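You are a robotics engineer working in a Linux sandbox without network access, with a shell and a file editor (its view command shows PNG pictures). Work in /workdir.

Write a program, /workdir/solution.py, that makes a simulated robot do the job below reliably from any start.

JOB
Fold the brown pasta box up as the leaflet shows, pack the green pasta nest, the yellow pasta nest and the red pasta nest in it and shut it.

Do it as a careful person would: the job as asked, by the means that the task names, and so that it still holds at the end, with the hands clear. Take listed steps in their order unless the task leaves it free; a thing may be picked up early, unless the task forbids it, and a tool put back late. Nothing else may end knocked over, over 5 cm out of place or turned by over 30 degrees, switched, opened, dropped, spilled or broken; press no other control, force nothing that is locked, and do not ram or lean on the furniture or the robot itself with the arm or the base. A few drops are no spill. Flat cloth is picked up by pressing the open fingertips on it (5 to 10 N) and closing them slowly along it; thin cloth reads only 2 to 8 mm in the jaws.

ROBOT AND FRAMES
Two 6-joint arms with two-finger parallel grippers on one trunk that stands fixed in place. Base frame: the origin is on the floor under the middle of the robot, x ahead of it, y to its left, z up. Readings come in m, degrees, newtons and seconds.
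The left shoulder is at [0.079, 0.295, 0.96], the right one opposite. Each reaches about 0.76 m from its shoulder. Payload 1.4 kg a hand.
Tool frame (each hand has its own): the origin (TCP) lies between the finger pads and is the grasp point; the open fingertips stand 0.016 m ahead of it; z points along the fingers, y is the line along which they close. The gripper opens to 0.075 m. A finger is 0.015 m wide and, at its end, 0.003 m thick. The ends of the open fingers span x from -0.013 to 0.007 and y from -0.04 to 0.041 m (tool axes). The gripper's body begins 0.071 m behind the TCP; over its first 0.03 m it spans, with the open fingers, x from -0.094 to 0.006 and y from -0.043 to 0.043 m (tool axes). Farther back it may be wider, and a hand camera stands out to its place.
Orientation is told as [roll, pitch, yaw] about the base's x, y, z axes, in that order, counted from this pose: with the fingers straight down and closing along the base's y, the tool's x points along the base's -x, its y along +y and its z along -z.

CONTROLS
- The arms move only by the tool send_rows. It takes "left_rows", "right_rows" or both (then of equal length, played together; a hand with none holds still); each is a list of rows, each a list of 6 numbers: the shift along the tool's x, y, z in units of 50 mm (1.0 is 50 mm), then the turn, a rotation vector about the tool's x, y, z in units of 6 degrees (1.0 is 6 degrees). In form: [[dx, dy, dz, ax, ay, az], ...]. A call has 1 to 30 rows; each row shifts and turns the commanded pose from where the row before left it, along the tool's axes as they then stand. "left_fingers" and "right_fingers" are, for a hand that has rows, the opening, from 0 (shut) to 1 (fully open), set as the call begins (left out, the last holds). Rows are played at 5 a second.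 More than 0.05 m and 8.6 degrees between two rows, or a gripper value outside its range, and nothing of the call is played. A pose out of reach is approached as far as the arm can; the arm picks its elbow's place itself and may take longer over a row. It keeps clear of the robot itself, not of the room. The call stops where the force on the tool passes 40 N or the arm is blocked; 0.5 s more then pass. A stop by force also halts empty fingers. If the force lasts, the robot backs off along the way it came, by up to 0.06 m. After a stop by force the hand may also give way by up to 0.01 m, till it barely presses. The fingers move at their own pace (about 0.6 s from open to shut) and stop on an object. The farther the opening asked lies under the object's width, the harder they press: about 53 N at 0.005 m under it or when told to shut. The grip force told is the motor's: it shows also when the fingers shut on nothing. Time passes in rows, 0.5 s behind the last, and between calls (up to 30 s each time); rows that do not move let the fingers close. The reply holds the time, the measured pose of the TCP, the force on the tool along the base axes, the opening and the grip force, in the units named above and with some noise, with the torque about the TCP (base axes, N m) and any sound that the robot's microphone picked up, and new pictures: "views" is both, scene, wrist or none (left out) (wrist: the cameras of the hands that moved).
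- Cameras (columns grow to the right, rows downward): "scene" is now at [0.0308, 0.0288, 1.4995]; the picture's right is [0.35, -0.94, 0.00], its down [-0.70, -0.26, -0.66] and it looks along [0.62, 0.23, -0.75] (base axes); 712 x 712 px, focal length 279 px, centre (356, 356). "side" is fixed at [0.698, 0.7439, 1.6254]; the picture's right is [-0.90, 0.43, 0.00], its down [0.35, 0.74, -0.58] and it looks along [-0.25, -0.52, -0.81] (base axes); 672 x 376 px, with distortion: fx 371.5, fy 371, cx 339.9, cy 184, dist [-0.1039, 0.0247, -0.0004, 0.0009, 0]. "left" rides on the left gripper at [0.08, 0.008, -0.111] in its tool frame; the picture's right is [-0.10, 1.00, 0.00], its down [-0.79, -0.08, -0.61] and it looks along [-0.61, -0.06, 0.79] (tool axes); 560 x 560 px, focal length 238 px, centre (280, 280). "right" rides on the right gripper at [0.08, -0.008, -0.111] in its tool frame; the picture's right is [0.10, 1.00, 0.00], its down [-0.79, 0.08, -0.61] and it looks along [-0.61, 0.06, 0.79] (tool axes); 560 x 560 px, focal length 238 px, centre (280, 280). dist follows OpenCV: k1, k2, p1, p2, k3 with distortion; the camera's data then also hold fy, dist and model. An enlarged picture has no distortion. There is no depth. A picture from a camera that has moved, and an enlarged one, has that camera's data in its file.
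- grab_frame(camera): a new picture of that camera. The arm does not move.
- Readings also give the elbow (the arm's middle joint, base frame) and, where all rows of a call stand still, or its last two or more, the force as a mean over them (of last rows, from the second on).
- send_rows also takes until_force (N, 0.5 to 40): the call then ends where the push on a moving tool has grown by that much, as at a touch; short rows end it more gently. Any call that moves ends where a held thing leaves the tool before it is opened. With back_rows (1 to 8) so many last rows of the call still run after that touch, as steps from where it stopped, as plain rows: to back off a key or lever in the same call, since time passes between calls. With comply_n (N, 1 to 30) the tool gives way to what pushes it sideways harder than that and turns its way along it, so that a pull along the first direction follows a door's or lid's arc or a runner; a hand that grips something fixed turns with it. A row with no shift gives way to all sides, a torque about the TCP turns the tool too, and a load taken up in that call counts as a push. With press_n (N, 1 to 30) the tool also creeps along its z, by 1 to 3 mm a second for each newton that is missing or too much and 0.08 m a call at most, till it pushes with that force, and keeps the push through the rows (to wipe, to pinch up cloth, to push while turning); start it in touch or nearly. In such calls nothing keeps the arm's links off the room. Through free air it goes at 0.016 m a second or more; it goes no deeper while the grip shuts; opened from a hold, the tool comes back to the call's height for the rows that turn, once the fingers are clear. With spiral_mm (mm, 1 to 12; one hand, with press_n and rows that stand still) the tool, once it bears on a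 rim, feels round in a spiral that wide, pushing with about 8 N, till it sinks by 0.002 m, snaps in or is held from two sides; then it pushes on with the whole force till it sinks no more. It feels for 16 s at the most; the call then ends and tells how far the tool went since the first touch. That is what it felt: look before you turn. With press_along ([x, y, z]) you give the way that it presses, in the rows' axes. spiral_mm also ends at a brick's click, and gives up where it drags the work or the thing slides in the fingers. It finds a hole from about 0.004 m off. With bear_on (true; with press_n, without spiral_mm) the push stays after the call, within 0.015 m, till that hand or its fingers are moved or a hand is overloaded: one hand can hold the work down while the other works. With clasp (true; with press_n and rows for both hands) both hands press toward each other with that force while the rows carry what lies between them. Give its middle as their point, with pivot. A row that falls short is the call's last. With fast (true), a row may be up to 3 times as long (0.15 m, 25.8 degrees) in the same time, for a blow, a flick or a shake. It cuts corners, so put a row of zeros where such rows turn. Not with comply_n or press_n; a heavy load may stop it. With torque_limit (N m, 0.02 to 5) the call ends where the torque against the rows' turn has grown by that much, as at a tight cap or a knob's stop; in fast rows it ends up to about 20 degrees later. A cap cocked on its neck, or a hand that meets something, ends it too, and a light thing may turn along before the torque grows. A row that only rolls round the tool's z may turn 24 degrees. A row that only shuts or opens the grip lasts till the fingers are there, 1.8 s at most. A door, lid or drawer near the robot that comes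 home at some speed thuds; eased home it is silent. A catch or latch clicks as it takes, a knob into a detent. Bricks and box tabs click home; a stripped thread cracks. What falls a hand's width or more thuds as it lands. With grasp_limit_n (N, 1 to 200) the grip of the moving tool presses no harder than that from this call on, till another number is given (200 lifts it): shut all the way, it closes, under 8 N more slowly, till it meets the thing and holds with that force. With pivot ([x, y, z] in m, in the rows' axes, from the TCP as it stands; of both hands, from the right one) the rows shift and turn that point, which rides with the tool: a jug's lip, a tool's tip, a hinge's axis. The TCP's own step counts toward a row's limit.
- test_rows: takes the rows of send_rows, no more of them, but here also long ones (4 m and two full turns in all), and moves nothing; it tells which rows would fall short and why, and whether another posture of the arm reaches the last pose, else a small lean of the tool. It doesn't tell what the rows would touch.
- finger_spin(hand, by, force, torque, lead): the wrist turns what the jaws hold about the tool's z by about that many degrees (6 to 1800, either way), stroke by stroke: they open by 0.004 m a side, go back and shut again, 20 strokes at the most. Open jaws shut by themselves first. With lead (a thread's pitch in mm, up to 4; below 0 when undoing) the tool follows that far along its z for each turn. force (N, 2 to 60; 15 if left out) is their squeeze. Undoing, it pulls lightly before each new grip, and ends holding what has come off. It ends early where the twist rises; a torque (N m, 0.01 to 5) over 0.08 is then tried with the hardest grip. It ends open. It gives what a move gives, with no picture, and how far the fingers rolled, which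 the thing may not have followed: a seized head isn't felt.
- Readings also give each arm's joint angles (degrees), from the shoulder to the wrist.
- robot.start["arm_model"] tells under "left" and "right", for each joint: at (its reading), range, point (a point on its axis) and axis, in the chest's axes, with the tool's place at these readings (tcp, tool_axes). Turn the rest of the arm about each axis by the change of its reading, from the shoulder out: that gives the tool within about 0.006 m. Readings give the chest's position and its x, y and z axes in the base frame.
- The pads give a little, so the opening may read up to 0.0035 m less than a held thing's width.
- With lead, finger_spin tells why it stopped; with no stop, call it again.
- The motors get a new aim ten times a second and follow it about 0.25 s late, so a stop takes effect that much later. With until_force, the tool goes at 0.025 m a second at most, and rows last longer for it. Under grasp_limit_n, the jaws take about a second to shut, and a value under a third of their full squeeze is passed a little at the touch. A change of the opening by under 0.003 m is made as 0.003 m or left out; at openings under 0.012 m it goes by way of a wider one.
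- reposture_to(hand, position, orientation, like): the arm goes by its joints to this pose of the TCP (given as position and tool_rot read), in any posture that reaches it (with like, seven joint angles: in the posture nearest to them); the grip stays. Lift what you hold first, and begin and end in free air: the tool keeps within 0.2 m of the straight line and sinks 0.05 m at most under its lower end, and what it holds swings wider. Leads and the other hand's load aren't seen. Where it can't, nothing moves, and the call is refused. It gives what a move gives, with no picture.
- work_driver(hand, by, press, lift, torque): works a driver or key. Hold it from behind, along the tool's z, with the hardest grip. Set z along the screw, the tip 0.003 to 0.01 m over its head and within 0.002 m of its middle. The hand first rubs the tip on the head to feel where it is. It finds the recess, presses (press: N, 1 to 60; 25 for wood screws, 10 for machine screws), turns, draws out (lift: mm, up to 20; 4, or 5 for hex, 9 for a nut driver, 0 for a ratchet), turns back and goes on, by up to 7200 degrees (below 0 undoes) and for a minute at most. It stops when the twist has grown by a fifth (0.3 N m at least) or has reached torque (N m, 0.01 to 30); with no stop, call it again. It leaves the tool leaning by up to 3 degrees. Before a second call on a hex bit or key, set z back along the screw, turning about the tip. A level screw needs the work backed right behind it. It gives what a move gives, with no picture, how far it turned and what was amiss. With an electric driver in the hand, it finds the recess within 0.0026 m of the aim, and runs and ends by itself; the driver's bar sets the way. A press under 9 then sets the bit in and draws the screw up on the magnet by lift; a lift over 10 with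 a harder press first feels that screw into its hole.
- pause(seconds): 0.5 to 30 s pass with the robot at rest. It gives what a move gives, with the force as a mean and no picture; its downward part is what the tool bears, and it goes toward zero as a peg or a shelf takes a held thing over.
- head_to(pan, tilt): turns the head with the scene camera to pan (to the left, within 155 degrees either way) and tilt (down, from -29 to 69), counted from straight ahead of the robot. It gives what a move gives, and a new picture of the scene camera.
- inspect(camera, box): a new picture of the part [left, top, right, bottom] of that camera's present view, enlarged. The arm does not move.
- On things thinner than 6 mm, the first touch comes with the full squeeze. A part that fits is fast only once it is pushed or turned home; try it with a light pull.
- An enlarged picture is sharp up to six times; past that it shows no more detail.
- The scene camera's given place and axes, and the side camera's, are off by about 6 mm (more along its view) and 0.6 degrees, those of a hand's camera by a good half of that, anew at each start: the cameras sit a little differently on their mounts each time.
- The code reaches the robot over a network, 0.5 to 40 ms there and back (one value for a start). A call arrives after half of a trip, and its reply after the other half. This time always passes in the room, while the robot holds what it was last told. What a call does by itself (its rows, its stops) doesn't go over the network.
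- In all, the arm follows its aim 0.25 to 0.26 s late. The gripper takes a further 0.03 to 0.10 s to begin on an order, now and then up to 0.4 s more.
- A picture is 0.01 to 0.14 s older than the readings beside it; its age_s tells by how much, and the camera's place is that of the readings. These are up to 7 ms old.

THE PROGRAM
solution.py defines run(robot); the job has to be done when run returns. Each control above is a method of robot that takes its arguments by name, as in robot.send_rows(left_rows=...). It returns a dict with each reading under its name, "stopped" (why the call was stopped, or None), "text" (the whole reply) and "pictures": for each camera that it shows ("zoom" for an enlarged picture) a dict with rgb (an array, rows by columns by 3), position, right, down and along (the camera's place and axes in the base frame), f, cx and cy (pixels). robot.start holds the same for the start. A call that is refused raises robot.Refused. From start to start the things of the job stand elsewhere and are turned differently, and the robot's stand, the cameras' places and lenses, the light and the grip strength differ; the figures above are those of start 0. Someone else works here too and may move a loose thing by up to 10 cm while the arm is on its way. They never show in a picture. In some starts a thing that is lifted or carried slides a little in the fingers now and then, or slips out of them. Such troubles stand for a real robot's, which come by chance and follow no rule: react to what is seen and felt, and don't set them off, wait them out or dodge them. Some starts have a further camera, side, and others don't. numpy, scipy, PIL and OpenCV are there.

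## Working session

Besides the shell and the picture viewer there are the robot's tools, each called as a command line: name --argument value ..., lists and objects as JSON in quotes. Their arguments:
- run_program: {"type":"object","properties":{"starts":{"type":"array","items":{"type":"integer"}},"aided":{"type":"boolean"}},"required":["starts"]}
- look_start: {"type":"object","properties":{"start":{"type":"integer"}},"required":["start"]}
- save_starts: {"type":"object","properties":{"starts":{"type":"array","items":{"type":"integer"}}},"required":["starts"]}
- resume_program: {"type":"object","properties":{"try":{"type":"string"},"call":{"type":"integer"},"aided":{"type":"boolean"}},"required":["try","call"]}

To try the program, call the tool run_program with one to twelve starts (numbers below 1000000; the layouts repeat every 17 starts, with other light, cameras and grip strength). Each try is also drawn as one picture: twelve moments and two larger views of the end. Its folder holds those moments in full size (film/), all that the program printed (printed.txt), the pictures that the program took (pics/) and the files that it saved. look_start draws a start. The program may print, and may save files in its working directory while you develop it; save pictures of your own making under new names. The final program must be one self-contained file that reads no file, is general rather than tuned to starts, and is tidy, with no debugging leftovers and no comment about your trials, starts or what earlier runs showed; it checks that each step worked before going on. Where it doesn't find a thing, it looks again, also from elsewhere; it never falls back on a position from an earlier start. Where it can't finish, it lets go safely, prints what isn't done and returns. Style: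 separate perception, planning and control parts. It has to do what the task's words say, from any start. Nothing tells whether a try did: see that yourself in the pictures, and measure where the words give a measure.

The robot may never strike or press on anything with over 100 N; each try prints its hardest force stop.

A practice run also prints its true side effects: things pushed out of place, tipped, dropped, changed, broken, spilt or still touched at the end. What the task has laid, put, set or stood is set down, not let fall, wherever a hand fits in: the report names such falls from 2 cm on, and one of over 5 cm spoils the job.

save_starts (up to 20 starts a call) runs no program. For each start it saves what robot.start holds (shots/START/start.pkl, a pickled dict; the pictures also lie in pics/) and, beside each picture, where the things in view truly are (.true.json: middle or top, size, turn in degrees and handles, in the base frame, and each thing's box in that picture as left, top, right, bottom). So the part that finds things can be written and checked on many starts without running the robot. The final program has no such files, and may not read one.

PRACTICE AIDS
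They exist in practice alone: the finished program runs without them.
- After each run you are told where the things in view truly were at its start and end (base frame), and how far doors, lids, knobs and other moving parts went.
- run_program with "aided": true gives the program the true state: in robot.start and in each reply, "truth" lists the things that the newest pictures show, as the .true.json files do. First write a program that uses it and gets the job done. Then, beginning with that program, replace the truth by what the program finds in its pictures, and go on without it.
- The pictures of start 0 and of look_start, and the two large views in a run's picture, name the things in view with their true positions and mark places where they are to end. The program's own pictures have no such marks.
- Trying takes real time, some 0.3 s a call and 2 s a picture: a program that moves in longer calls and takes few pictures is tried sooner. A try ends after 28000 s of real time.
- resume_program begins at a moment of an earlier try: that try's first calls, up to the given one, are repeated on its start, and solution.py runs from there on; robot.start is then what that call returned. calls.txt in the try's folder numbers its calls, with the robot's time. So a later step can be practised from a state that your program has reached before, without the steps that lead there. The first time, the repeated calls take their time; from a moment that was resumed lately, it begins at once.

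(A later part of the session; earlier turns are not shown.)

```bash
cd /workdir; d=$(ls -d runs/1* | sort | tail -1); echo $d; sed -E 's/\| l [^|]*\|\|/||/' $d/log.txt | cut -c1-150 | head -60
```

```text
runs/103_start131
resume /workdir/runs/100_start131/ck/282.pkl 605.3 ['stopped', 'text', 't', 'left_position', 'left_tool_rot', 'left_contact_force']
== 7 the front wall t=605 mem=99
  PLAN hold:l0.0 z(-3,-8,-100)x(-9,-5,1) close:r0.0 z(-0,50,-87)x(-10,0,0)
    check 0.40/0.39
     . 285 l -0,102,1 F0,-1,-15 R16 || L=82 R=82 lf=82 rf=82 lb=92 rb=92 T=54 I=56 @358,73,17
     close
     . 287 r 1,-24,73 F-1,5,-0 R5 g62 || lf=100 rf=101 F=89 T=44 I=51
     . 288 r 1,-25,72 F0,4,1 R3 g53 || lf=96 rf=96 F=91 I=50 B=1 tilt1
     . 289 r 2,-29,70 F0,4,2 R3 g44 || 
     . 290 r 1,-33,69 F0,4,1 R4 g35 || 
     . 291 r -0,-27,38 F-1,4,-13 R15 g35 || L=83 R=83 lf=93 rf=93 T=35 I=87
     . 292 r -1,-30,34 F-0,5,-10 R13 g29 || L=84 R=84 lf=92 rf=92 F=90 T=36 I=98
   STOP 293 stopped in row 3 (right hand): the held thing left the tool; the commanded pose is now the
     . 293 r -1,-31,26 F0,0,0 R2 g28 || L=86 R=86 lf=90 rf=90 F=89 T=51 I=95
     . 294 r 0,-32,3 F0,1,-4 R7 g27 || L=88 R=88 lf=89 rf=89 F=88 T=72 I=86
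     . 295 r 0,-33,5 F1,-2,4 R6 g27 || I=85 B=1 tilt1
     . 296 r -2,-39,6 F1,-0,3 R2 g9 || lf=90 rf=90 F=90 I=108 B=2 @358,73,18 tilt2
     . 297 r -2,-39,6 F1,-0,3 R2 g9 || 
     . 298 r -3,-40,2 F-0,3,-16 R25 g9 || T=73 I=107
     . 299 r -2,-39,3 F0,0,1 R7 g9 || T=74 I=106
     . 300 r -2,-40,3 F0,1,-0 R1 g44 || T=76 I=103
     . 301 r -2,-39,59 F1,-1,5 R2 g44 || 
     . 302 r -2,-36,62 F1,-1,2 R1 || L=89 R=89 T=77 I=102
   !! heard: click, click 8
     . 303 r -1,-37,51 F0,1,-6 R13 || T=81 I=98
     . 304 r -1,-36,76 F1,-1,4 R3 || 
     . 305 l -2,102,13 F0,1,4 R3 || 
  resync ['0.3,-0.4,0.5,-0.2,0.6,0.0', '0.1,-0.7,1.0,-0.7,0.5,0.5'] > ['0.2,-0.0,-0.1,-0.2,0.6,0.2', '0.1,-0.1,0.1,-0.4,0.5,0.4'] set() 1.5s
  LOOK #311 t=656 q=0.40 l6/0.41 r7/0.38 @358,73,18 err -0.1,-0.1,-0.2 [] cpu 2: L=89 R=89 lf=89 rf=89 lb=92 rb=92 F=89 T=79 I=100 stale lf rf F T I
DONE t=656 cpu=3 mem=284
```

```bash
cd /workdir && ls && cat mk.sh && wc -l src/*.py && diff -rq src dev/src_094
```

```text
__pycache__
dev
last.sh
lid.sh
log.txt
mk.sh
pics
runs
shots
show.sh
solution.py
src
start0
v.sh
w.sh
#!/bin/bash
# usage: mk.sh 'arguments of develop'   |   mk.sh final
cd /workdir
if [ "$1" = final ]; then cat src/[a-y]_*.py > solution.py; else (cat src/[a-y]_*.py dev/harness.py ${2:+dev/$2}; echo "def run(robot): develop(robot,$1)") > solution.py; fi
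python -m py_compile solution.py && wc -l solution.py
   129 src/a_math.py
   178 src/b_shapes.py
   151 src/c_arm.py
   294 src/d_vision.py
   122 src/d_w_table.py
    68 src/d_x_calib.py
   110 src/d_y_eyes.py
   502 src/e_plan.py
   308 src/f_steps.py
   104 src/g_rig.py
   316 src/h_hands.py
   251 src/i_job.py
  2533 total
Files src/e_plan.py and dev/src_094/e_plan.py differ
Files src/f_steps.py and dev/src_094/f_steps.py differ
Files src/h_hands.py and dev/src_094/h_hands.py differ
Files src/i_job.py and dev/src_094/i_job.py differ
```

```bash
cd /workdir && diff -u dev/src_094/f_steps.py src/f_steps.py; diff -u dev/src_094/h_hands.py src/h_hands.py; diff -u dev/src_094/i_job.py src/i_job.py; diff -u dev/src_094/e_plan.py src/e_plan.py
```

```text
--- dev/src_094/f_steps.py	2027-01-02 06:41:05.789082303 +0000
+++ src/f_steps.py	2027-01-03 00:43:03.820368663 +0000
@@ -9,14 +9,18 @@
 
 SIDES = ['left side', 'right side']
 FRONT = ['front wall', 'wall top', 'inner wall']
+FRONT_EARS = ['left front ear', 'right front ear']
 LID = ['back wall', 'lid', 'flap']
-LOCKED = dict.fromkeys(SIDES + ['left front ear', 'right front ear'], 89) | dict(zip(FRONT, (90, 81, 98)))
+LOCKED = dict.fromkeys(SIDES + FRONT_EARS, 89) | dict(zip(FRONT, (90, 81, 98)))
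+CLOSED = dict(zip(FRONT, (90, 72, 108)))
 SHUT = dict(zip(LID, (90, 90, 85)))
 KEPT = 0.58
 AJAR = 58
 NUDGE_LEANS = {-14: 0, -10: 0.3, -5: 2.5}
 BREAK_LEANS = {0: 0.4, 8: 0.1, 16: 0}
 SET_LEANS = {0: 0.1, 8: 0, 16: 0}
+ROLL_STANCES = list(itertools.product((-20, 0, 20), range(-36, 37, 9)))
+CLOSING_GAPS = (53, 44, 35)
 NEST_PLACES = [(-46, -18), (46, -18), (0, 37)]
 
 
@@ -111,8 +115,13 @@
     return None, lugging([box], name, CARD)
 
 
+def roll_hold(box):
+    spots = [(x, y, abs(x) / 150) for x in (-30, 0, 30) for y in (50, 100, 140)]
+    return pressing(bent(box, FRONT, [(50, 0, 0), (90, 90, 0)]), 'base', spots, -14 * Z)
+
+
 def roll_ways(box):
-    """The inner wall is rolled over the ears, unless it hangs down inside already, and is squeezed home.
+    """The inner wall is rolled over the ears and squeezed home.
 
     The finger begins near the wall top, where it raises the front wall, and then wipes along toward the inner wall's edge.
     """
@@ -122,13 +131,36 @@
     rows = np.array([(wall, top, inner, -140, leaning), ((wall + 86) / 2, top + 6, inner, -140, leaning),
                      (86, min(top + 16, 82 - inner), inner, -145, leaning), (87, 82 - inner, inner, -163, leaning),
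                      (88, 80, 14, -165, 3), (88, 80, 24, -166, 5), (88, 80, 34, -167, 6), (88, 80, 45, -167, 6), (88, 80, 56, -167, 5)])
-    manner, rows = ('squeeze', rows[-1:]) if wall + top + inner > 235 else ('roll', rows)
     boxes = bent(box, FRONT, rows[:, :3])
     path = np.array([place(shape.panel('inner wall'), (0, point, -1)) for shape, point in zip(boxes, rows[:, 3])])
     path[0] -= 38 * max(cosd(wall + top + inner), 0) * box.frame[:3, 1]
-    roll = rolling(boxes, path, -np.outer(rows[:, 4], Z), 62, FRONT)
-    spots = [(x, y, abs(x) / 150) for x in (-30, 0, 30) for y in (50, 100, 140)]
-    return pressing(bent(box, FRONT, [(50, 0, 0), (90, 90, 0)]), 'base', spots, -14 * Z), roll.meant(manner, LOCKED)
+    return roll_hold(box), rolling(boxes, path, -np.outer(rows[:, 4], Z), FRONT, ROLL_STANCES).meant('roll', LOCKED)
+
+
+def closing_ways(box):
+    """A wall that has sprung open is pushed upright by the rear finger. Then the leading one turns the inner wall down."""
+    wall, top, inner = (box.angles[name] for name in FRONT)
+    raised = bent(box, FRONT[:1], np.linspace(wall, 89, 3))
+    edges = [place(inverse(box.frame) @ shape.panel('front wall'), (0, -124.5, 0))[1:] for shape in raised]
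+    # the rear fingertip's place (y, z), the fingers' lean, and their opening
+    rows = np.array([(y + 1, z - 6, 30, ROLL_GAP) for y, z in edges] + [(-78.5, 42, 30, gap) for gap in CLOSING_GAPS] +
+                    [(-78.5, z, lean, CLOSING_GAPS[-1]) for z, lean in ((42, 15), (40, 0), (32, 0), (24, 0))])
+    spans = (rows[:, 3] + ROLL_GAP) / 2 + 2.5
+    path = place(box.frame, np.c_[np.zeros(len(rows)), rows[:, 0] + spans * cosd(rows[:, 2]), rows[:, 1] + spans * sind(rows[:, 2])])
+    boxes = raised + raised[-1:] * (len(rows) - 5) + bent(box, FRONT, [(88, 70, 55), (88, 70, 68)])
+    forces = np.outer([0, 3, 5, 5, 5, 5, 4.5, 4, 3, 2], box.frame[:3, 1])
+    closing = rolling(boxes, path, forces, FRONT + FRONT_EARS, ROLL_STANCES, rows[:, 2])
+    return roll_hold(box), closing.meant('close', LOCKED)
+
+
+def seating_ways(box):
+    """Where the inner wall hangs down inside but its tabs stand on the base, it is squeezed while the wall top is pressed down."""
+    path = place(box.frame, [(0, -45, 28), (0, -38, CARD), (0, -42, WALL + 30)])
+    stances = [(end * x, end * tilt) for end in (-1, 1) for x in (25, 43) for tilt in (18, 27, 36)]
+    squeeze = rolling([box] * 3, path, 0, FRONT + FRONT_EARS + ['base'], stances).meant('squeeze', LOCKED)
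+    squeeze.ranks = range(len(stances))
+    spots = [(end * x, -127.8, abs(x - 60) / 100) for end in (-1, 1) for x in (50, 65, 80)]
+    return pressing([box], 'wall top', spots, -18 * Z, FRONT + FRONT_EARS + SIDES), squeeze
 
 
 def wing_ways(box, name, top):
--- dev/src_094/h_hands.py	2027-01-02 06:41:05.789127253 +0000
+++ src/h_hands.py	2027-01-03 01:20:48.260953398 +0000
@@ -175,6 +175,14 @@
         self.along(work, hold, [2, 1, 0], STEADY, 0, 5 * Z)
         raise Mishap('the inner wall sticks')
 
+    def _close(self, work, hold):
+        self.approach(work, 14 * work.entry + 3 * Z)
+        self.along(work, hold, range(3), 6)
+        for step, gap in enumerate(CLOSING_GAPS, 3):
+            self.go({work.hand: work.aims()[step]}, SLOW, {work.hand: gap})
+        self.along(work, hold, range(step + 1, len(work.tools)), 6)
+        self.clamp(work, hold)
+
     def _squeeze(self, work, hold):
         self.approach(work, 45 * Z)
         self.along(work, hold, [0], 8, 0)
@@ -201,6 +209,7 @@
         grip(self.aims[hand], 28, 200)
         grip(aim(foot, 5), 28, 200)
         foot = np.r_[(foot - 5 * frame[:3, 1])[:2], place(self.tool(hand), lowest)[2]]
+        grip(aim(foot + 7 * Z), 28, 200)
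         for _ in range(8):
             thickness = grip(aim(foot + 7 * Z), 0, 200)
             grip(aim(foot + 7 * Z), 0, 9)
@@ -211,8 +220,10 @@
                 break
         self.jaws(hand, 44)
         self.go({hand: aim(foot + (WALL + 14) * Z)})
-        if thickness < 10.5:
-            self.jaws(hand, 0)
+        if thickness < 10.5 and self.clicks < 2:
+            self.jaws(hand, 0, 9)
+            if self.gap(hand) > 1.5:
+                raise Mishap('the wall has sprung open')
             for push in (7, 18, 27):
                 if self.clicks >= 2 or not self.play({hand: aim(foot + (WALL + 1) * Z, push)}, SLOW, rest=2):
                     break
--- dev/src_094/i_job.py	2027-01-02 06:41:05.789112193 +0000
+++ src/i_job.py	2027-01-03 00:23:32.703852556 +0000
@@ -165,18 +165,25 @@
             raise Trouble('it does not stay folded')
 
     def front_wall(self):
-        """Folds the front wall up, its top over and the inner wall down, till both of its tabs have clicked into their slots."""
-        worked = [tuple(FRONT)] + [(name,) for name in SIDES]
+        """Folds the front wall up, its top over and the inner wall down, till both of its tabs have clicked into their slots.
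+
+        The wall hides the inner wall from view, but stays upright only where that hangs down inside.
+        """
+        worked, rolled = [tuple(FRONT)] + [(name,) for name in SIDES], False
         for _ in range(12):
-            if self.angle('wall top') + self.angle('inner wall') < 38:
+            wall, bend = self.angle('front wall'), self.angle('wall top') + self.angle('inner wall')
+            if wall > 80 and (rolled or bend > 100):
+                self.hands.box = self.box.folded(CLOSED)
+                self.work(seating_ways, worked)
+            elif bend < 38:
                 self.work(top_ways, [tuple(FRONT[:2])])
-            elif self.angle('front wall') < 30:
+            elif wall < 30:
                 self.work(front_ways, [tuple(FRONT[:2])])
             else:
                 for name in SIDES:
                     if self.angle(name) < 76:
                         self.work(prop_ways, [], name=name)
-                self.work(roll_ways, worked)
+                rolled = self.work(closing_ways if bend > 85 else roll_ways, worked) or rolled
             if self.locked:
                 return
         raise Trouble('the tabs do not click home')
--- dev/src_094/e_plan.py	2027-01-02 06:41:05.789003113 +0000
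+++ src/e_plan.py	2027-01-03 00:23:32.701073142 +0000
@@ -5,6 +5,7 @@
 # ======================================================================================
 
 LEAD_IN = 13.0
+ROLL_GAP = 62
 COUNTER = -0.7 * np.array([1, 1, 0])
 
 
@@ -37,7 +38,7 @@
     """Many ways to do the same thing: tools (m, n, 4, 4), spots (m, 3), forces (m, n, 3), dislike (m).
 
     The box is in the given shapes along the way, the fingers may touch the named panels, and they come in from entry.
-    Ways that are passing lead by the box in long steps, and leave it as it is.
+    Ways that are passing lead by the box in long steps, and leave it as it is. A hold is sought for those of the given ranks.
     """
 
     def __init__(self, tools, spots, forces, gap, dislike, boxes, touched, entry, passing=False):
@@ -46,6 +47,7 @@
         self.forces = np.broadcast_to(np.array(forces, float), tools.shape[:2] + (3,))
         self.dislike = np.broadcast_to(dislike, len(tools))
         self.manner, self.after, self.joints, self.strain = 'hold', {}, {}, np.zeros(3)
+        self.ranks = (0, 5, 13, 23)
 
     def meant(self, manner, after=()):
         """Notes in what manner the stroke is to be made, and the angles that it should leave behind."""
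@@ -160,7 +162,7 @@
         options = {hand: [] for hand in HANDS}
         for hand, work in itertools.product(HANDS, works):
             options[hand].append(all(options[hand]) and self.strokes(work, hand, 24))
-        tries = [(len(works), rank) for rank in (0, 5, 13, 23)] + [(1, rank) for rank in (0, 1, 2, 4, 7, 11, 16) if len(works) > 1]
+        tries = [(len(works), rank) for rank in works[0].ranks] + [(1, rank) for rank in (0, 1, 2, 4, 7, 11, 16) if len(works) > 1]
         for (count, rank), hand in itertools.product(tries, HANDS):
             if not all(options[hand][:count]) or rank >= max(map(len, options[hand][:count])):
                 continue
@@ -364,8 +366,8 @@
     return CORNERS[np.argmax(rotate(np.swapaxes(rotations, -1, -2), ways) @ CORNERS.T, 1)]
 
 
-def pressing(boxes, name, points, force):
-    """Ways to hold the box still, with the shut fingertips on a panel that lies flat: points (x, y, dislike)."""
+def pressing(boxes, name, points, force, beneath=()):
+    """Ways to hold the box still, with the shut fingertips on a panel that lies flat, on those beneath: points (x, y, dislike)."""
     index, lean, heading, spin = grid(range(len(points)), (5, 17, 29, 40), range(-120, 121, 30), range(-135, 136, 45))
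     points = np.array(points, float)[index.astype(int)]
     rotations = turn(Z, heading) @ turn(Y, -lean) @ turn(Z, spin) @ DOWN
@@ -374,7 +376,7 @@
     tips = place(frames, np.c_[points[:, :2], np.full(len(points), CARD * (frames[-1, 2, 2] > 0))])
     tools = held_at(np.swapaxes(tips, 0, 1), rotations[:, None], spots[:, None])
     lying = [name for name in PANELS if boxes[-1].panel(name)[2, 2] > 0.97]
-    return Choices(tools, spots, force, 0, points[:, 2] + (lean / 55) ** 2, boxes, [name] + lying, Z)
+    return Choices(tools, spots, force, 0, points[:, 2] + (lean / 55) ** 2, boxes, [name, *lying, *beneath], Z)
 
 
 def pushing(boxes, name, points, depths, lifts, inward, leans, touched):
@@ -425,16 +427,17 @@
     return Choices(held_at(tips, rotations, middle), middle, forces, 0, dislike, boxes, [name], -across[0])
 
 
-def rolling(boxes, path, forces, gap, touched):
-    """Ways for the leading fingertip of the open hand to follow a path of points, with the fingers upright."""
+def rolling(boxes, path, forces, touched, stances, leans=0):
+    """Ways for the leading fingertip of the open hand to follow a path of points, in stances (shift, tilt) along the front wall."""
     across, ahead = boxes[0].frame[:3, :2].T
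-    along, tilt, spin = grid((-20, 0, 20), range(-36, 37, 9), (-90, 90))
+    index, spin = grid(range(len(stances)), (-90, 90))
+    along, tilt = np.array(stances, float)[index.astype(int)].T
     rotations = slanted(ahead, 0 * tilt, tilt, spin)
     spots = foremost(rotations, -Z)
-    spots[:, 1] = np.sign(rotations[:, :, 1] @ ahead) * (gap / 2 + 1.25)
-    tips = path + along[:, None, None] * across
-    return Choices(held_at(tips, rotations[:, None], spots[:, None]), spots, forces, gap, (tilt / 45) ** 2 + np.abs(along) / 100,
-                   boxes, touched, -ahead)
+    spots[:, 1] = np.sign(rotations[:, :, 1] @ ahead) * (ROLL_GAP / 2 + 1.25)
+    leant = turn(across, np.broadcast_to(leans, len(path))) @ rotations[:, None]
+    tools = held_at(path + along[:, None, None] * across, leant, spots[:, None])
+    return Choices(tools, spots, forces, ROLL_GAP, (tilt / 45) ** 2 + np.abs(along) / 100, boxes, touched, -ahead)
 
 
 def pinching(boxes, name, thickness, gap, forces=(0, 0, 0)):
```

```bash
cd /workdir && cat src/h_hands.py
```

```text
# ======================================================================================
# Control: the strokes
# ======================================================================================

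class Hands(Rig):
    """Makes the planned strokes, and the free moves between them, round the box as it is thought to be."""

    def __init__(self, robot):
        super().__init__(robot)
        self.planner = self.box = None
        self.sink = None

    # Free moves

    def go(self, paths, pace=STEADY, gaps=None, **options):
        if not self.play(paths, pace, gaps, **options):
            raise Mishap(self.reply['stopped'] or 'a pose is out of reach')

    def jaws(self, hand, gap, force=200, rest=2):
        self.play({hand: self.aims[hand]}, gaps={hand: gap}, rest=rest, grasp_limit_n=force)

    def shift(self, hand, by, pace=STEADY):
        """Takes the load off the hand and moves it straight on."""
        arm, q = self.arms[hand], self.joints(hand)
        self.go({hand: arm.aim(np.array([q, arm.solve(pose(by) @ arm.tool(q))]))}, pace)

    def way(self, hand, goal, gap, beside):
        way = self.planner.route(hand, self.joints(hand), goal, max(gap, self.gap(hand)), self.box, beside)
        if way is None:
            raise Mishap(f'the {hand} hand finds no way')
        return way

    def travel(self, hand, goal, gap):
        way = self.way(hand, goal, gap, self.outline(other(hand)))
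        self.go({hand: self.arms[hand].aim(way[1:])}, FAST, {hand: gap}, grasp_limit_n=200)

    def approach(self, stroke, by, gap=None):
        self.travel(stroke.hand, stroke.arm.solve(pose(by) @ stroke.tools[0]), gap or stroke.gap)

    def park(self, posture=Arm.WATCH):
        """Takes both arms out of the head's view, at the same time if they keep well apart."""
        away = [hand for hand in HANDS if np.abs(self.joints(hand) - posture).max() > 0.05]
        away.sort(key=lambda hand: -self.tool(hand)[2, 3])
        ways, shares = {}, np.linspace(0, 1, 25)
        for hand in away:
            beside = self.arms[other(hand)].outline(posture, FULL_GAP) if ways else self.outline(other(hand))
            ways[hand] = self.way(hand, posture, 0, beside)
        swept = [self.arms[hand].outline(resample(shares, np.linspace(0, 1, len(way)), way), FULL_GAP) for hand, way in ways.items()]
        together = len(swept) == 2 and min(map(apart, *swept)) > 15
        for hands in [away] if together else [[hand] for hand in away]:
            self.go({hand: self.arms[hand].aim(ways[hand][1:]) for hand in hands}, FAST)
        self.resync()

    def withdraw(self):
        """Lets go of the card and lifts both hands off it, whatever they were at."""
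        for hand in HANDS:
            arm, tool = self.arms[hand], self.tool(hand)
            if place(tool, TIP * Z)[2] < self.planner.table.height + 150:
                if 1.5 < self.gap(hand) < 60:
                    self.jaws(hand, self.gap(hand) + 12)
                self.play({hand: arm.aim(np.array([arm.solve(pose(by) @ tool) for by in (4 * Z, 25 * Z - 30 * tool[:3, 2])]))})

    def retreat(self):
        """Gets the hands away from a stroke that has gone wrong, and parks them."""
        for _ in range(3):
            self.withdraw()
            with contextlib.suppress(Mishap):
                return self.park()
            self.resync()
        raise Trouble('the arms find no way out')

    # Strokes of one hand while the other holds the box

    def perform(self, plan, **looks):
        """Makes the strokes of a plan. Of the looks, check is called just before the first touch."""
        getattr(self, '_' + plan[0].manner)(*plan, **looks)

    def _hold(self, hold, *works, check):
        box, self.sink = self.box, None
        self.approach(hold, 10 * Z)
        check()
        self.go({hold.hand: np.vstack([hold.aims(0), hold.aims()[-1]])}, 6)
        for work in works:
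            self.box = work.boxes[0]
            getattr(self, '_' + work.manner)(work, hold)
            self.box, box = self.box.folded(work.after), box.folded(work.after)
        self.go({hold.hand: np.vstack([hold.aims(0)[-1], hold.aims(0, 12 * Z)[::-1]])})
        self.box = box

    def along(self, work, hold, steps, pace, load=1.0, shift=(0, 0, 0)):
        """Plays steps of a stroke, while the holding hand leans against its push."""
        steps = list(steps)
        against = COUNTER * load * work.forces[steps]
        self.go({work.hand: work.aims(load, shift + (self.sink or -1) * Z)[steps],
                 hold.hand: hold.arm.aim(hold.joints[[-1] * len(steps)], hold.forces[-1] + against, hold.spot)}, pace)

    def height(self, tool):
        """How far the shut fingertips stand above the table."""
        return place(tool, CORNERS)[:, 2].min() - self.box.frame[2, 3]

    def feel_table(self, work):
        """Sets the fingertips down before a stroke's start, and notes how much lower than thought they have to go."""
        down = self.height(work.tools[0]) * Z
        self.approach(work, 12 * work.entry + 12 * Z - down)
        self.go({work.hand: work.arm.aim(work.arm.solve(pose(11 * work.entry - down) @ work.tools[0]), -9 * Z, work.spot)}, SLOW)
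        self.sink = np.clip(self.height(self.tool(work.hand)), -7, 5)

    def _lift(self, work, hold):
        """Sets the fingertips on the table, against the panel's edge, and lifts that by friction. Tells whether they held."""
        hand, arm, out, last = work.hand, work.arm, work.entry, len(work.tools) - 1
        self.feel_table(work)
        self.go({hand: arm.aim(arm.solve(pose(self.sink * Z) @ work.tools[0]), -4 * Z - 8 * out, work.spot)}, SLOW)
        self.along(work, hold, [0], 8)
        start = place(self.tool(hand), work.spot)
        self.along(work, hold, range(1, last + 1), 6)
        short = work.points[-1] - work.points[0] - place(self.tool(hand), work.spot) + start
        held = short @ out < 15 or self.push(hand, work.spot) @ out < work.forces[-1] @ out / 2
        if held and short[2] > 3:
            self.along(work, hold, [last], SLOW, 1, min(short[2], 10) * Z)
        self.along(work, hold, [last], STEADY, 0, 12 * out)
        return held

    def _nudge(self, work, hold):
        """Each lift that slips off leaves the edge a little higher, and the next one has a better hold."""
        if not any(self._lift(work, hold) for _ in range(4)):
            raise Mishap('the fingers slip off the edge')

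    def _push(self, work, hold, dwell=0):
        count = len(work.tools)
        if self.sink is None and self.height(work.tools[0]) < 7:
            self.feel_table(work)
        self.approach(work, 12 * work.entry + ((self.sink or -1) + 3) * Z)
        self.along(work, hold, [0], 6, 0, 6 * work.entry)
        self.along(work, hold, range(count), 9 if dwell else 7)
        if dwell:
            self.wait(dwell)
        steps = np.arange(count - 2, count // 3 - 1, -1)
        self.along(work, hold, steps, 14, 0, np.linspace(12, 0, count)[:, None] * work.entry)

    def _set(self, work, hold):
        self._push(work, hold, 4)

    def _hoist(self, work, hold):
        hand, count = work.hand, len(work.tools)
        self.approach(work, -32 * work.tools[0, :3, 2])
        self.along(work, hold, [0], STEADY)
        self.jaws(hand, 0, 20, 5)
        self.along(work, hold, range(1, count), 7)
        self.wait(3)
        self.along(work, hold, range(count - 2, count // 2 - 1, -1), 9, 0)
        self.jaws(hand, work.gap)
        self.shift(hand, -35 * work.tools[count // 2, :3, 2])

    def _lay(self, work, hold):
        self.approach(work, 12 * Z)
        self.go({work.hand: work.aims()})
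        self.wait(4)
        self.go({work.hand: work.aims(0, 8 * Z)[:1:-1]})

    def _roll(self, work, hold):
        """Rolls the inner wall over the ears. Where it sticks, the finger eases off and slides on, and the ears slip back."""
        def gives(step):
            self.along(work, hold, [step], 6)
            return self.push(work.hand, work.spot)[2] > -13

        self.approach(work, 10 * work.entry + 5 * Z)
        self.along(work, hold, range(4), 6)
        for _ in range(20):
            if all(map(gives, range(4, len(work.tools)))):
                return self.clamp(work, hold)
            stuck = place(self.tool(work.hand), work.spot) - work.points[3]
            self.along(work, hold, [3], 6, 0, max(stuck[2] + 7, 0) * Z)
        self.along(work, hold, [2, 1, 0], STEADY, 0, 5 * Z)
        raise Mishap('the inner wall sticks')

    def _close(self, work, hold):
        self.approach(work, 14 * work.entry + 3 * Z)
        self.along(work, hold, range(3), 6)
        for step, gap in enumerate(CLOSING_GAPS, 3):
            self.go({work.hand: work.aims()[step]}, SLOW, {work.hand: gap})
        self.along(work, hold, range(step + 1, len(work.tools)), 6)
        self.clamp(work, hold)

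    def _squeeze(self, work, hold):
        self.approach(work, 45 * Z)
        self.along(work, hold, [0], 8, 0)
        self.clamp(work, hold)

    def clamp(self, work, hold):
        """Squeezes the inner wall against the front wall, and wipes it down so that its tabs enter their slots.

        The tabs drag on the base, and go on a little with each new squeeze.
        """
        def aim(point, push=0):
            return arm.aim(arm.solve(held_at(point, work.tools[-1, :3, :3], lowest)), -push * Z, lowest)

        def grip(aims, gap, force):
            for _ in range(4):
                if self.play({hand: aims, hold.hand: hold.aims()[-1]}, SLOW, {hand: gap}, rest=3, grasp_limit_n=force):
                    return self.gap(hand)
                if 'left the tool' not in self.reply['text']:
                    break
            raise Mishap('the fingers are blocked')

        hand, arm, frame, lowest = work.hand, work.arm, self.box.frame, work.spot * [1, 0, 1]
        foot = place(frame, (place(inverse(frame), work.points[-1])[0], -66, CARD))
        grip(self.aims[hand], 28, 200)
        grip(aim(foot, 5), 28, 200)
        foot = np.r_[(foot - 5 * frame[:3, 1])[:2], place(self.tool(hand), lowest)[2]]
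        grip(aim(foot + 7 * Z), 28, 200)
        for _ in range(8):
            thickness = grip(aim(foot + 7 * Z), 0, 200)
            grip(aim(foot + 7 * Z), 0, 9)
            if thickness < 10.5:
                foot[:2] = place(self.tool(hand), lowest)[:2]
                grip(aim(foot, 18), 0, 9)
                grip(aim(foot + Z), 0, 3)
                break
        self.jaws(hand, 44)
        self.go({hand: aim(foot + (WALL + 14) * Z)})
        if thickness < 10.5 and self.clicks < 2:
            self.jaws(hand, 0, 9)
            if self.gap(hand) > 1.5:
                raise Mishap('the wall has sprung open')
            for push in (7, 18, 27):
                if self.clicks >= 2 or not self.play({hand: aim(foot + (WALL + 1) * Z, push)}, SLOW, rest=2):
                    break
        self.shift(hand, 30 * Z)

    # Strokes of one hand alone

    def _slide(self, stroke, check):
        self.approach(stroke, 30 * Z)
        check()
        self.go({stroke.hand: np.vstack([stroke.aims(0)[0], stroke.aims()])}, 8)
        self.shift(stroke.hand, 14 * Z)
        self.box = stroke.boxes[-1]

    def _lug(self, stroke, check):
        hand = stroke.hand
        self.approach(stroke, -35 * stroke.tools[0, :3, 2])
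        check()
        self.go({hand: stroke.aims()[0]})
        self.jaws(hand, 0, 12, 5)
        self.go({hand: stroke.aims()})
        self.box = stroke.boxes[-1].folded(stroke.after)
        self.jaws(hand, stroke.gap)
        self.shift(hand, -40 * stroke.tools[-1, :3, 2])

    def _carry(self, stroke, check):
        """Brings a nest into the box. Where the way is barred or the box is gone, it is brought back to where it stood."""
        hand, aims = stroke.hand, stroke.aims()
        self.approach(stroke, 40 * Z, FULL_GAP)
        check()
        self.go({hand: aims[[1, 0]]}, 8)
        self.jaws(hand, 0, 6, 8)
        if not self.holds_nest(hand):
            self.jaws(hand, FULL_GAP)
            raise Mishap('the fingers have missed the nest')
        try:
            self.go({hand: aims[1:-1]}, 16)
            check()
        except Mishap:
            if self.holds_nest(hand):
                reached = 1 + np.abs(aims[1:-1] - self.aims[hand]).max(1).argmin()
                self.go({hand: aims[max(reached - 1, 1):0:-1]})
                self.set_down(stroke, stroke.tools[0])
            raise
        self.set_down(stroke, stroke.tools[-1])

    def holds_nest(self, hand):
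        return abs(self.gap(hand) - 2 * NEST_RADIUS) < 12

    def set_down(self, stroke, tool):
        hand, arm = stroke.hand, stroke.arm
        above, low, down = arm.solve(pose(np.outer((45, 8, 0), Z)) @ tool)
        self.play({hand: np.array([arm.aim(low), arm.aim(down, -1.5 * Z, stroke.spot)])}, 6)
        self.jaws(hand, stroke.gap, rest=3)
        self.go({hand: arm.aim(np.array([low, above]))})

    # A stroke of both hands

    def lay_over(self, push, back):
        """Brings the lid ajar, while the other hand backs the box. It gives up before a jam can shove the box away."""
        for step in range(8):
            self.go({push.hand: push.aims()[step], back.hand: back.aims(0, extra=0.85 * COUNTER * push.forces[step])[0]}, 10)
            if self.push(push.hand, push.spot) @ unit(push.entry + Z) < -15 and self.felt(push.hand) > 15:
                self.go({push.hand: push.aims(0)[step::-1], back.hand: back.aims(0)[0]})
                raise Mishap('the wings are caught on the ears')

    def _shut(self, push, back, tuck, check, gauge):
        """One hand lays the lid over and holds it ajar, while the other tucks the flap in. Then it presses the lid home.

        The gauge tells how much too low the flap's edge hangs, as the tucking hand sees it.
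        """
        self.approach(back, 12 * back.entry)
        check()
        self.go({back.hand: back.aims(0)[0]}, SLOW)
        self.approach(push, 10 * push.entry - 5 * Z)
        self.lay_over(push, back)
        self.box = tuck.boxes[0]
        self.approach(tuck, 18 * tuck.entry)
        level, lag = 0.45 * gauge(tuck.hand) * Z, np.zeros(3)
        self.go({push.hand: push.aims(1, level)[7]}, SLOW)
        for step, pushed in zip((0, 1, 2, 3, 4, 5, 6, 6, 6, 6), (7, 7, 7, 7, 8, 9, 10, 10, 11, 12)):
            self.go({tuck.hand: tuck.aims(1, lag)[step], push.hand: push.aims(1, level, -0.7 * tuck.forces[step])[pushed]}, 6)
            lag = np.clip(lag + 0.7 * (tuck.points[step] - place(self.tool(tuck.hand), tuck.spot)), -10, 10)
        self.shift(tuck.hand, 30 * tuck.entry + 5 * Z)
        if place(self.tool(push.hand), push.spot)[2] > push.points[12, 2] + level[2] + 2:
            raise Mishap('the flap has come down on the wall')
        self.go({push.hand: push.aims()[13:]}, SLOW)
        self.go({push.hand: push.arm.aim(push.joints[-1], -18 * Z, push.spot)}, SLOW, rest=15)
        self.shift(push.hand, 60 * Z + 30 * push.entry)
        self.box = self.box.folded(push.after)
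```

```bash
cd /workdir && cat src/i_job.py; cat /tmp/s3.py; nproc; free -g
```

```text
# ======================================================================================
# The job
# ======================================================================================

EARS = {'left front ear': (136, 68), 'right front ear': (136, 68), 'left back ear': (160, 88), 'right back ear': (160, 88)}
WINGS = ['left wing', 'right wing']


class Job:
    """Goes through the leaflet, and looks at the result of each step before the next."""

    def __init__(self, robot):
        self.hands = Hands(robot)
        self.eyes = Eyes(self.hands)
        self.table, self.quality, self.loose = None, 0.0, {}

    @property
    def box(self):
        return self.hands.box

    @property
    def locked(self):
        return self.hands.clicks >= 2

    def angle(self, name):
        return self.box.angles[name]

    def steps(self):
        step = functools.partial
        return [('finding the blank', self.prepare),
                *((f'the {name}', step(self.fold, name, side_ways, 140, 72, 140)) for name in SIDES),
                *((f'the {name}', step(self.fold, name, ear_ways, *EARS[name], 172)) for name in EARS),
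                ('the front wall', self.front_wall),
                ('the back wall', self.crease_back_wall),
                *((f'the {name}', step(self.fold, name, wing_ways, 157, 87, 170)) for name in WINGS),
                ('the flap', self.flap),
                ('raising the lid', self.raise_lid),
                *((f'packing the {colour} nest', step(self.pack, colour)) for colour in NEST_HUES),
                ('shutting the lid', self.shut)]

    # Looking

    def prepare(self):
        """Finds the blank, the table and the nests, and how far the arms truly stand from their readings."""
        hands, eyes = self.hands, self.eyes
        hands.go({hand: Arm.REST for hand in HANDS}, FAST)
        for _ in range(3):
            head, hands.box = eyes.find_blank()
            self.chart_table()
            sightings = []
            for hand in HANDS:
                for q in hands.planner.lookouts(hand, self.box, 8, hands.outline(other(hand))):
                    hands.travel(hand, q, FULL_GAP)
                    sightings.append(Sighting(eyes.from_hand(hand), hands.arms[hand], hands.read(hand), hands.aims[hand]))
                hands.park(Arm.REST)
            if agreement(eyes.zoom(self.box.rim(), 45), Box(head.view.frame @ head.relative))[0] > 0.6 * head.quality:
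                hands.box, eyes.error = survey(hands.arms, head, sightings, self.box)
                self.quality = head.quality
                self.chart_table()
                self.look_for_nests()
                return
        raise Trouble('the blank does not lie still')

    def chart_table(self):
        self.table = Table(self.eyes.whole(), self.box)
        self.hands.planner = Planner(self.hands.arms, self.table)

    def look(self, worked=()):
        known = LOCKED if self.locked else {}
        worked = [names for names in worked if names[0] not in known]
        found, self.quality = self.eyes.find_box(self.box.folded(known), worked, self.quality)
        self.hands.box = found.folded(known)

    def look_for_nests(self):
        hints = [(place(board.frame, (*board.outline.mean(0), 0)), np.ptp(board.outline, axis=0).max() / 2 + 50)
                 for board in self.table.low[:1]]
        hints += [(self.box.frame[:3, 3], 130)] * (self.angle('inner wall') > 45)
        found = self.eyes.find_nests(self.table, self.box, hints)
        packed = {colour: place(inverse(self.box.frame), foot)[:2] for colour, foot in found.items() if in_box(self.box, foot)}
        self.hands.box = self.box.holding(packed)
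        self.loose = {colour: foot for colour, foot in found.items() if colour not in packed}
        self.mind_nests()

    def mind_nests(self, but=None):
        self.hands.planner.nests = [nest_block(foot) for colour, foot in self.loose.items() if colour != but]

    def check_box(self):
        if agreement(self.eyes.zoom(self.box.rim(), 24), self.box)[0] < 0.5 * self.quality:
            raise Mishap('the box is not where it was')

    def check_nest(self, colour, hand):
        """Makes sure that the nest stands where it was seen before. From aside, its rings show below its top."""
        rings = self.loose[colour] + 0.7 * NEST_HEIGHT * Z
        seen = find_nests(self.eyes.from_hand(hand), rings, 70).get(colour)
        if seen is None or np.linalg.norm(seen - rings) > 21:
            raise Mishap(f'the {colour} nest is not where it was')

    def check_carry(self, colour, hand):
        """The nest has to be in its place before it is taken, and the box before the nest is set down in it."""
        if self.hands.holds_nest(hand):
            self.check_box()
        else:
            self.check_nest(colour, hand)

    def gauge_flap(self, hand):
        """How much lower the flap's edge hangs than it should."""
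        return np.clip(flap_edge(self.box)[2] - flap_edge(self.eyes.find_lid(hand, self.box))[2], -15, 25)

    # Working

    def attempt(self, plan, worked=(), check=None, **looks):
        """Makes the strokes of a plan as far as they go, and looks at what has come of them. Tells whether all were made.

        The last check before the touch is left out where a closer look has twice shown that nothing has moved.
        """
        hands, before = self.hands, self.box
        try:
            hands.perform(plan, check=(check or self.check_box) if hands.planner.failures < 2 else lambda: None, **looks)
            hands.park()
            went_well = True
        except Mishap:
            hands.retreat()
            went_well = False
        self.look(worked)
        changed = np.abs(self.box.rim() - before.rim()).max() > 8 or went_well and not worked
        hands.planner.failures = 0 if changed else hands.planner.failures + 1
        return went_well

    def arrange(self, ways, good=1.6):
        """A plan for the ways, after the box has been moved to where the arms can carry one out."""
        for _ in range(9):
            plan, move = self.hands.planner.placing(self.box, ways, good)
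            if plan is None:
                break
            if move is None:
                return plan
            self.attempt([move])
            good = max(good, cost_of(plan))
        raise Trouble('the arms cannot get at it')

    def work(self, ways, worked, **values):
        """Tells in what manner the last stroke was made, if all went well."""
        plan = self.arrange(functools.partial(ways, **values))
        return self.attempt(plan, worked) and plan[-1].manner

    def until(self, done, ways, worked, **values):
        for _ in range(8):
            if not done():
                self.work(ways, worked, **values)
        if not done():
            raise Trouble('it does not stay folded')

    def fold(self, name, ways, top, least, limit):
        """Folds a panel to top, and farther up to the limit, till it keeps the least angle."""
        parent = PANELS[name].parent
        worked = [(parent, name)] if parent in SIDES else [tuple(LID[:2]), (name,)] if parent == 'lid' else [(name,)]
        for _ in range(10):
            if self.angle(name) >= least:
                return
            if self.work(ways, worked, name=name, top=top) == 'set' and self.angle(name) > 60:
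                top = min(top + max(least + 3 - self.angle(name), 0) / KEPT, limit)
        if self.angle(name) < least - 4:
            raise Trouble('it does not stay folded')

    def front_wall(self):
        """Folds the front wall up, its top over and the inner wall down, till both of its tabs have clicked into their slots.

        The wall hides the inner wall from view, but stays upright only where that hangs down inside.
        """
        worked, rolled = [tuple(FRONT)] + [(name,) for name in SIDES], False
        for _ in range(12):
            wall, bend = self.angle('front wall'), self.angle('wall top') + self.angle('inner wall')
            if wall > 80 and (rolled or bend > 100):
                self.hands.box = self.box.folded(CLOSED)
                self.work(seating_ways, worked)
            elif bend < 38:
                self.work(top_ways, [tuple(FRONT[:2])])
            elif wall < 30:
                self.work(front_ways, [tuple(FRONT[:2])])
            else:
                for name in SIDES:
                    if self.angle(name) < 76:
                        self.work(prop_ways, [], name=name)
                rolled = self.work(closing_ways if bend > 85 else roll_ways, worked) or rolled
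            if self.locked:
                return
        raise Trouble('the tabs do not click home')

    def crease_back_wall(self):
        """Folds the back wall up and lays it back, so that the wings and the flap can be folded against the table."""
        worked = [tuple(LID[:2]), ('flap',)]
        self.until(lambda: self.angle('flap') > 12, flap_ways, [('flap',)], top=112)
        self.until(lambda: self.angle('back wall') > 25, back_ways, worked, manner='push')
        self.until(lambda: self.angle('back wall') < 15, lay_ways, worked)

    def flap(self):
        self.until(lambda: self.angle('flap') > 44, flap_ways, [tuple(LID[:2]), ('flap',)], top=112)

    def raise_lid(self):
        self.until(lambda: self.angle('back wall') > 34, back_ways, [tuple(LID[:2])], manner='set')

    def pack(self, colour):
        for _ in range(7):
            if colour in self.box.nests:
                return
            if colour in self.loose:
                plan = self.plan_carry(colour)
                self.attempt(plan, check=functools.partial(self.check_carry, colour, plan[0].hand))
            self.look_for_nests()
        raise Trouble('the nest is not in the box')

    def plan_carry(self, colour):
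        """A plan that packs the nest, or first brings it nearer."""
        self.mind_nests(but=colour)
        planner, foot = self.hands.planner, self.loose[colour]
        packing = functools.partial(packing_ways, foot=foot)
        plan = planner.plan(self.box, packing)
        if planner.remoteness(foot) < 600 or plan and plan[0].cost < 2.5:
            return self.arrange(packing)
        return self.arrange(functools.partial(fetching_ways, foot=foot, depots=planner.depots), good=3.0)

    def shut(self):
        worked = [tuple(LID[:2]), ('flap',)]
        for _ in range(7):
            if self.angle('back wall') + self.angle('lid') > 150:
                self.work(pressing_home_ways, worked)
            else:
                self.attempt(self.arrange(shutting_ways), worked, gauge=self.gauge_flap)
            if self.angle('back wall') + self.angle('lid') > 172:
                return
        raise Trouble('the lid does not stay shut')

    def let_go(self):
        if self.table is not None:
            with contextlib.suppress(Trouble):
                self.hands.retreat()


def run(robot):
    job = Job(robot)
    steps = job.steps()
    for done, (_, step) in enumerate(steps):
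        try:
            step()
        except (Trouble, Mishap, robot.Refused) as trouble:
            job.let_go()
            print(f'Stopped, as {trouble}. Not done:', ', '.join(name for name, _ in steps[done:]))
            return
    print('The nests are packed and the box is shut.')
exec(open('/workdir/dev/ck.py').read())
import re,time
for run in sys.argv[1:]:
    lines=open(f'/workdir/runs/{run}/log.txt').read().split('\n')
    k=[i for i,l in enumerate(lines) if 'heard' in l][0]
    n=[int(re.search(r'#(\d+)',l).group(1)) for l in lines[k:] if 'LOOK' in l][0]
    pl,box,c=loadck(f'/workdir/runs/{run}/ck/{n}.pkl')
    d=lambda k:f"{k.hand[0]}{k.cost:.1f} z({fmt((box.frame[:3,:3].T@k.tools[0,:3,2])*100)})"
    out=[]
    for st,w in (((52,54,57),closing_ways),((32,54,39),closing_ways),((46,47,0),roll_ways),((90,72,108),seating_ways)):
        p=pl.plan(box.folded(dict(zip(FRONT,st))|dict.fromkeys(SIDES,88 if st[0]>80 else 82)),w); out.append(f'{p[0].cost:.1f} '+d(p[1]) if p else 'None')
    print(run,round(yaw(box.frame)),' | '.join(out),flush=True)
2
               total        used        free      shared  buff/cache   available
Mem:               3           0           3           0           0           3
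Swap:              0           0           0
```

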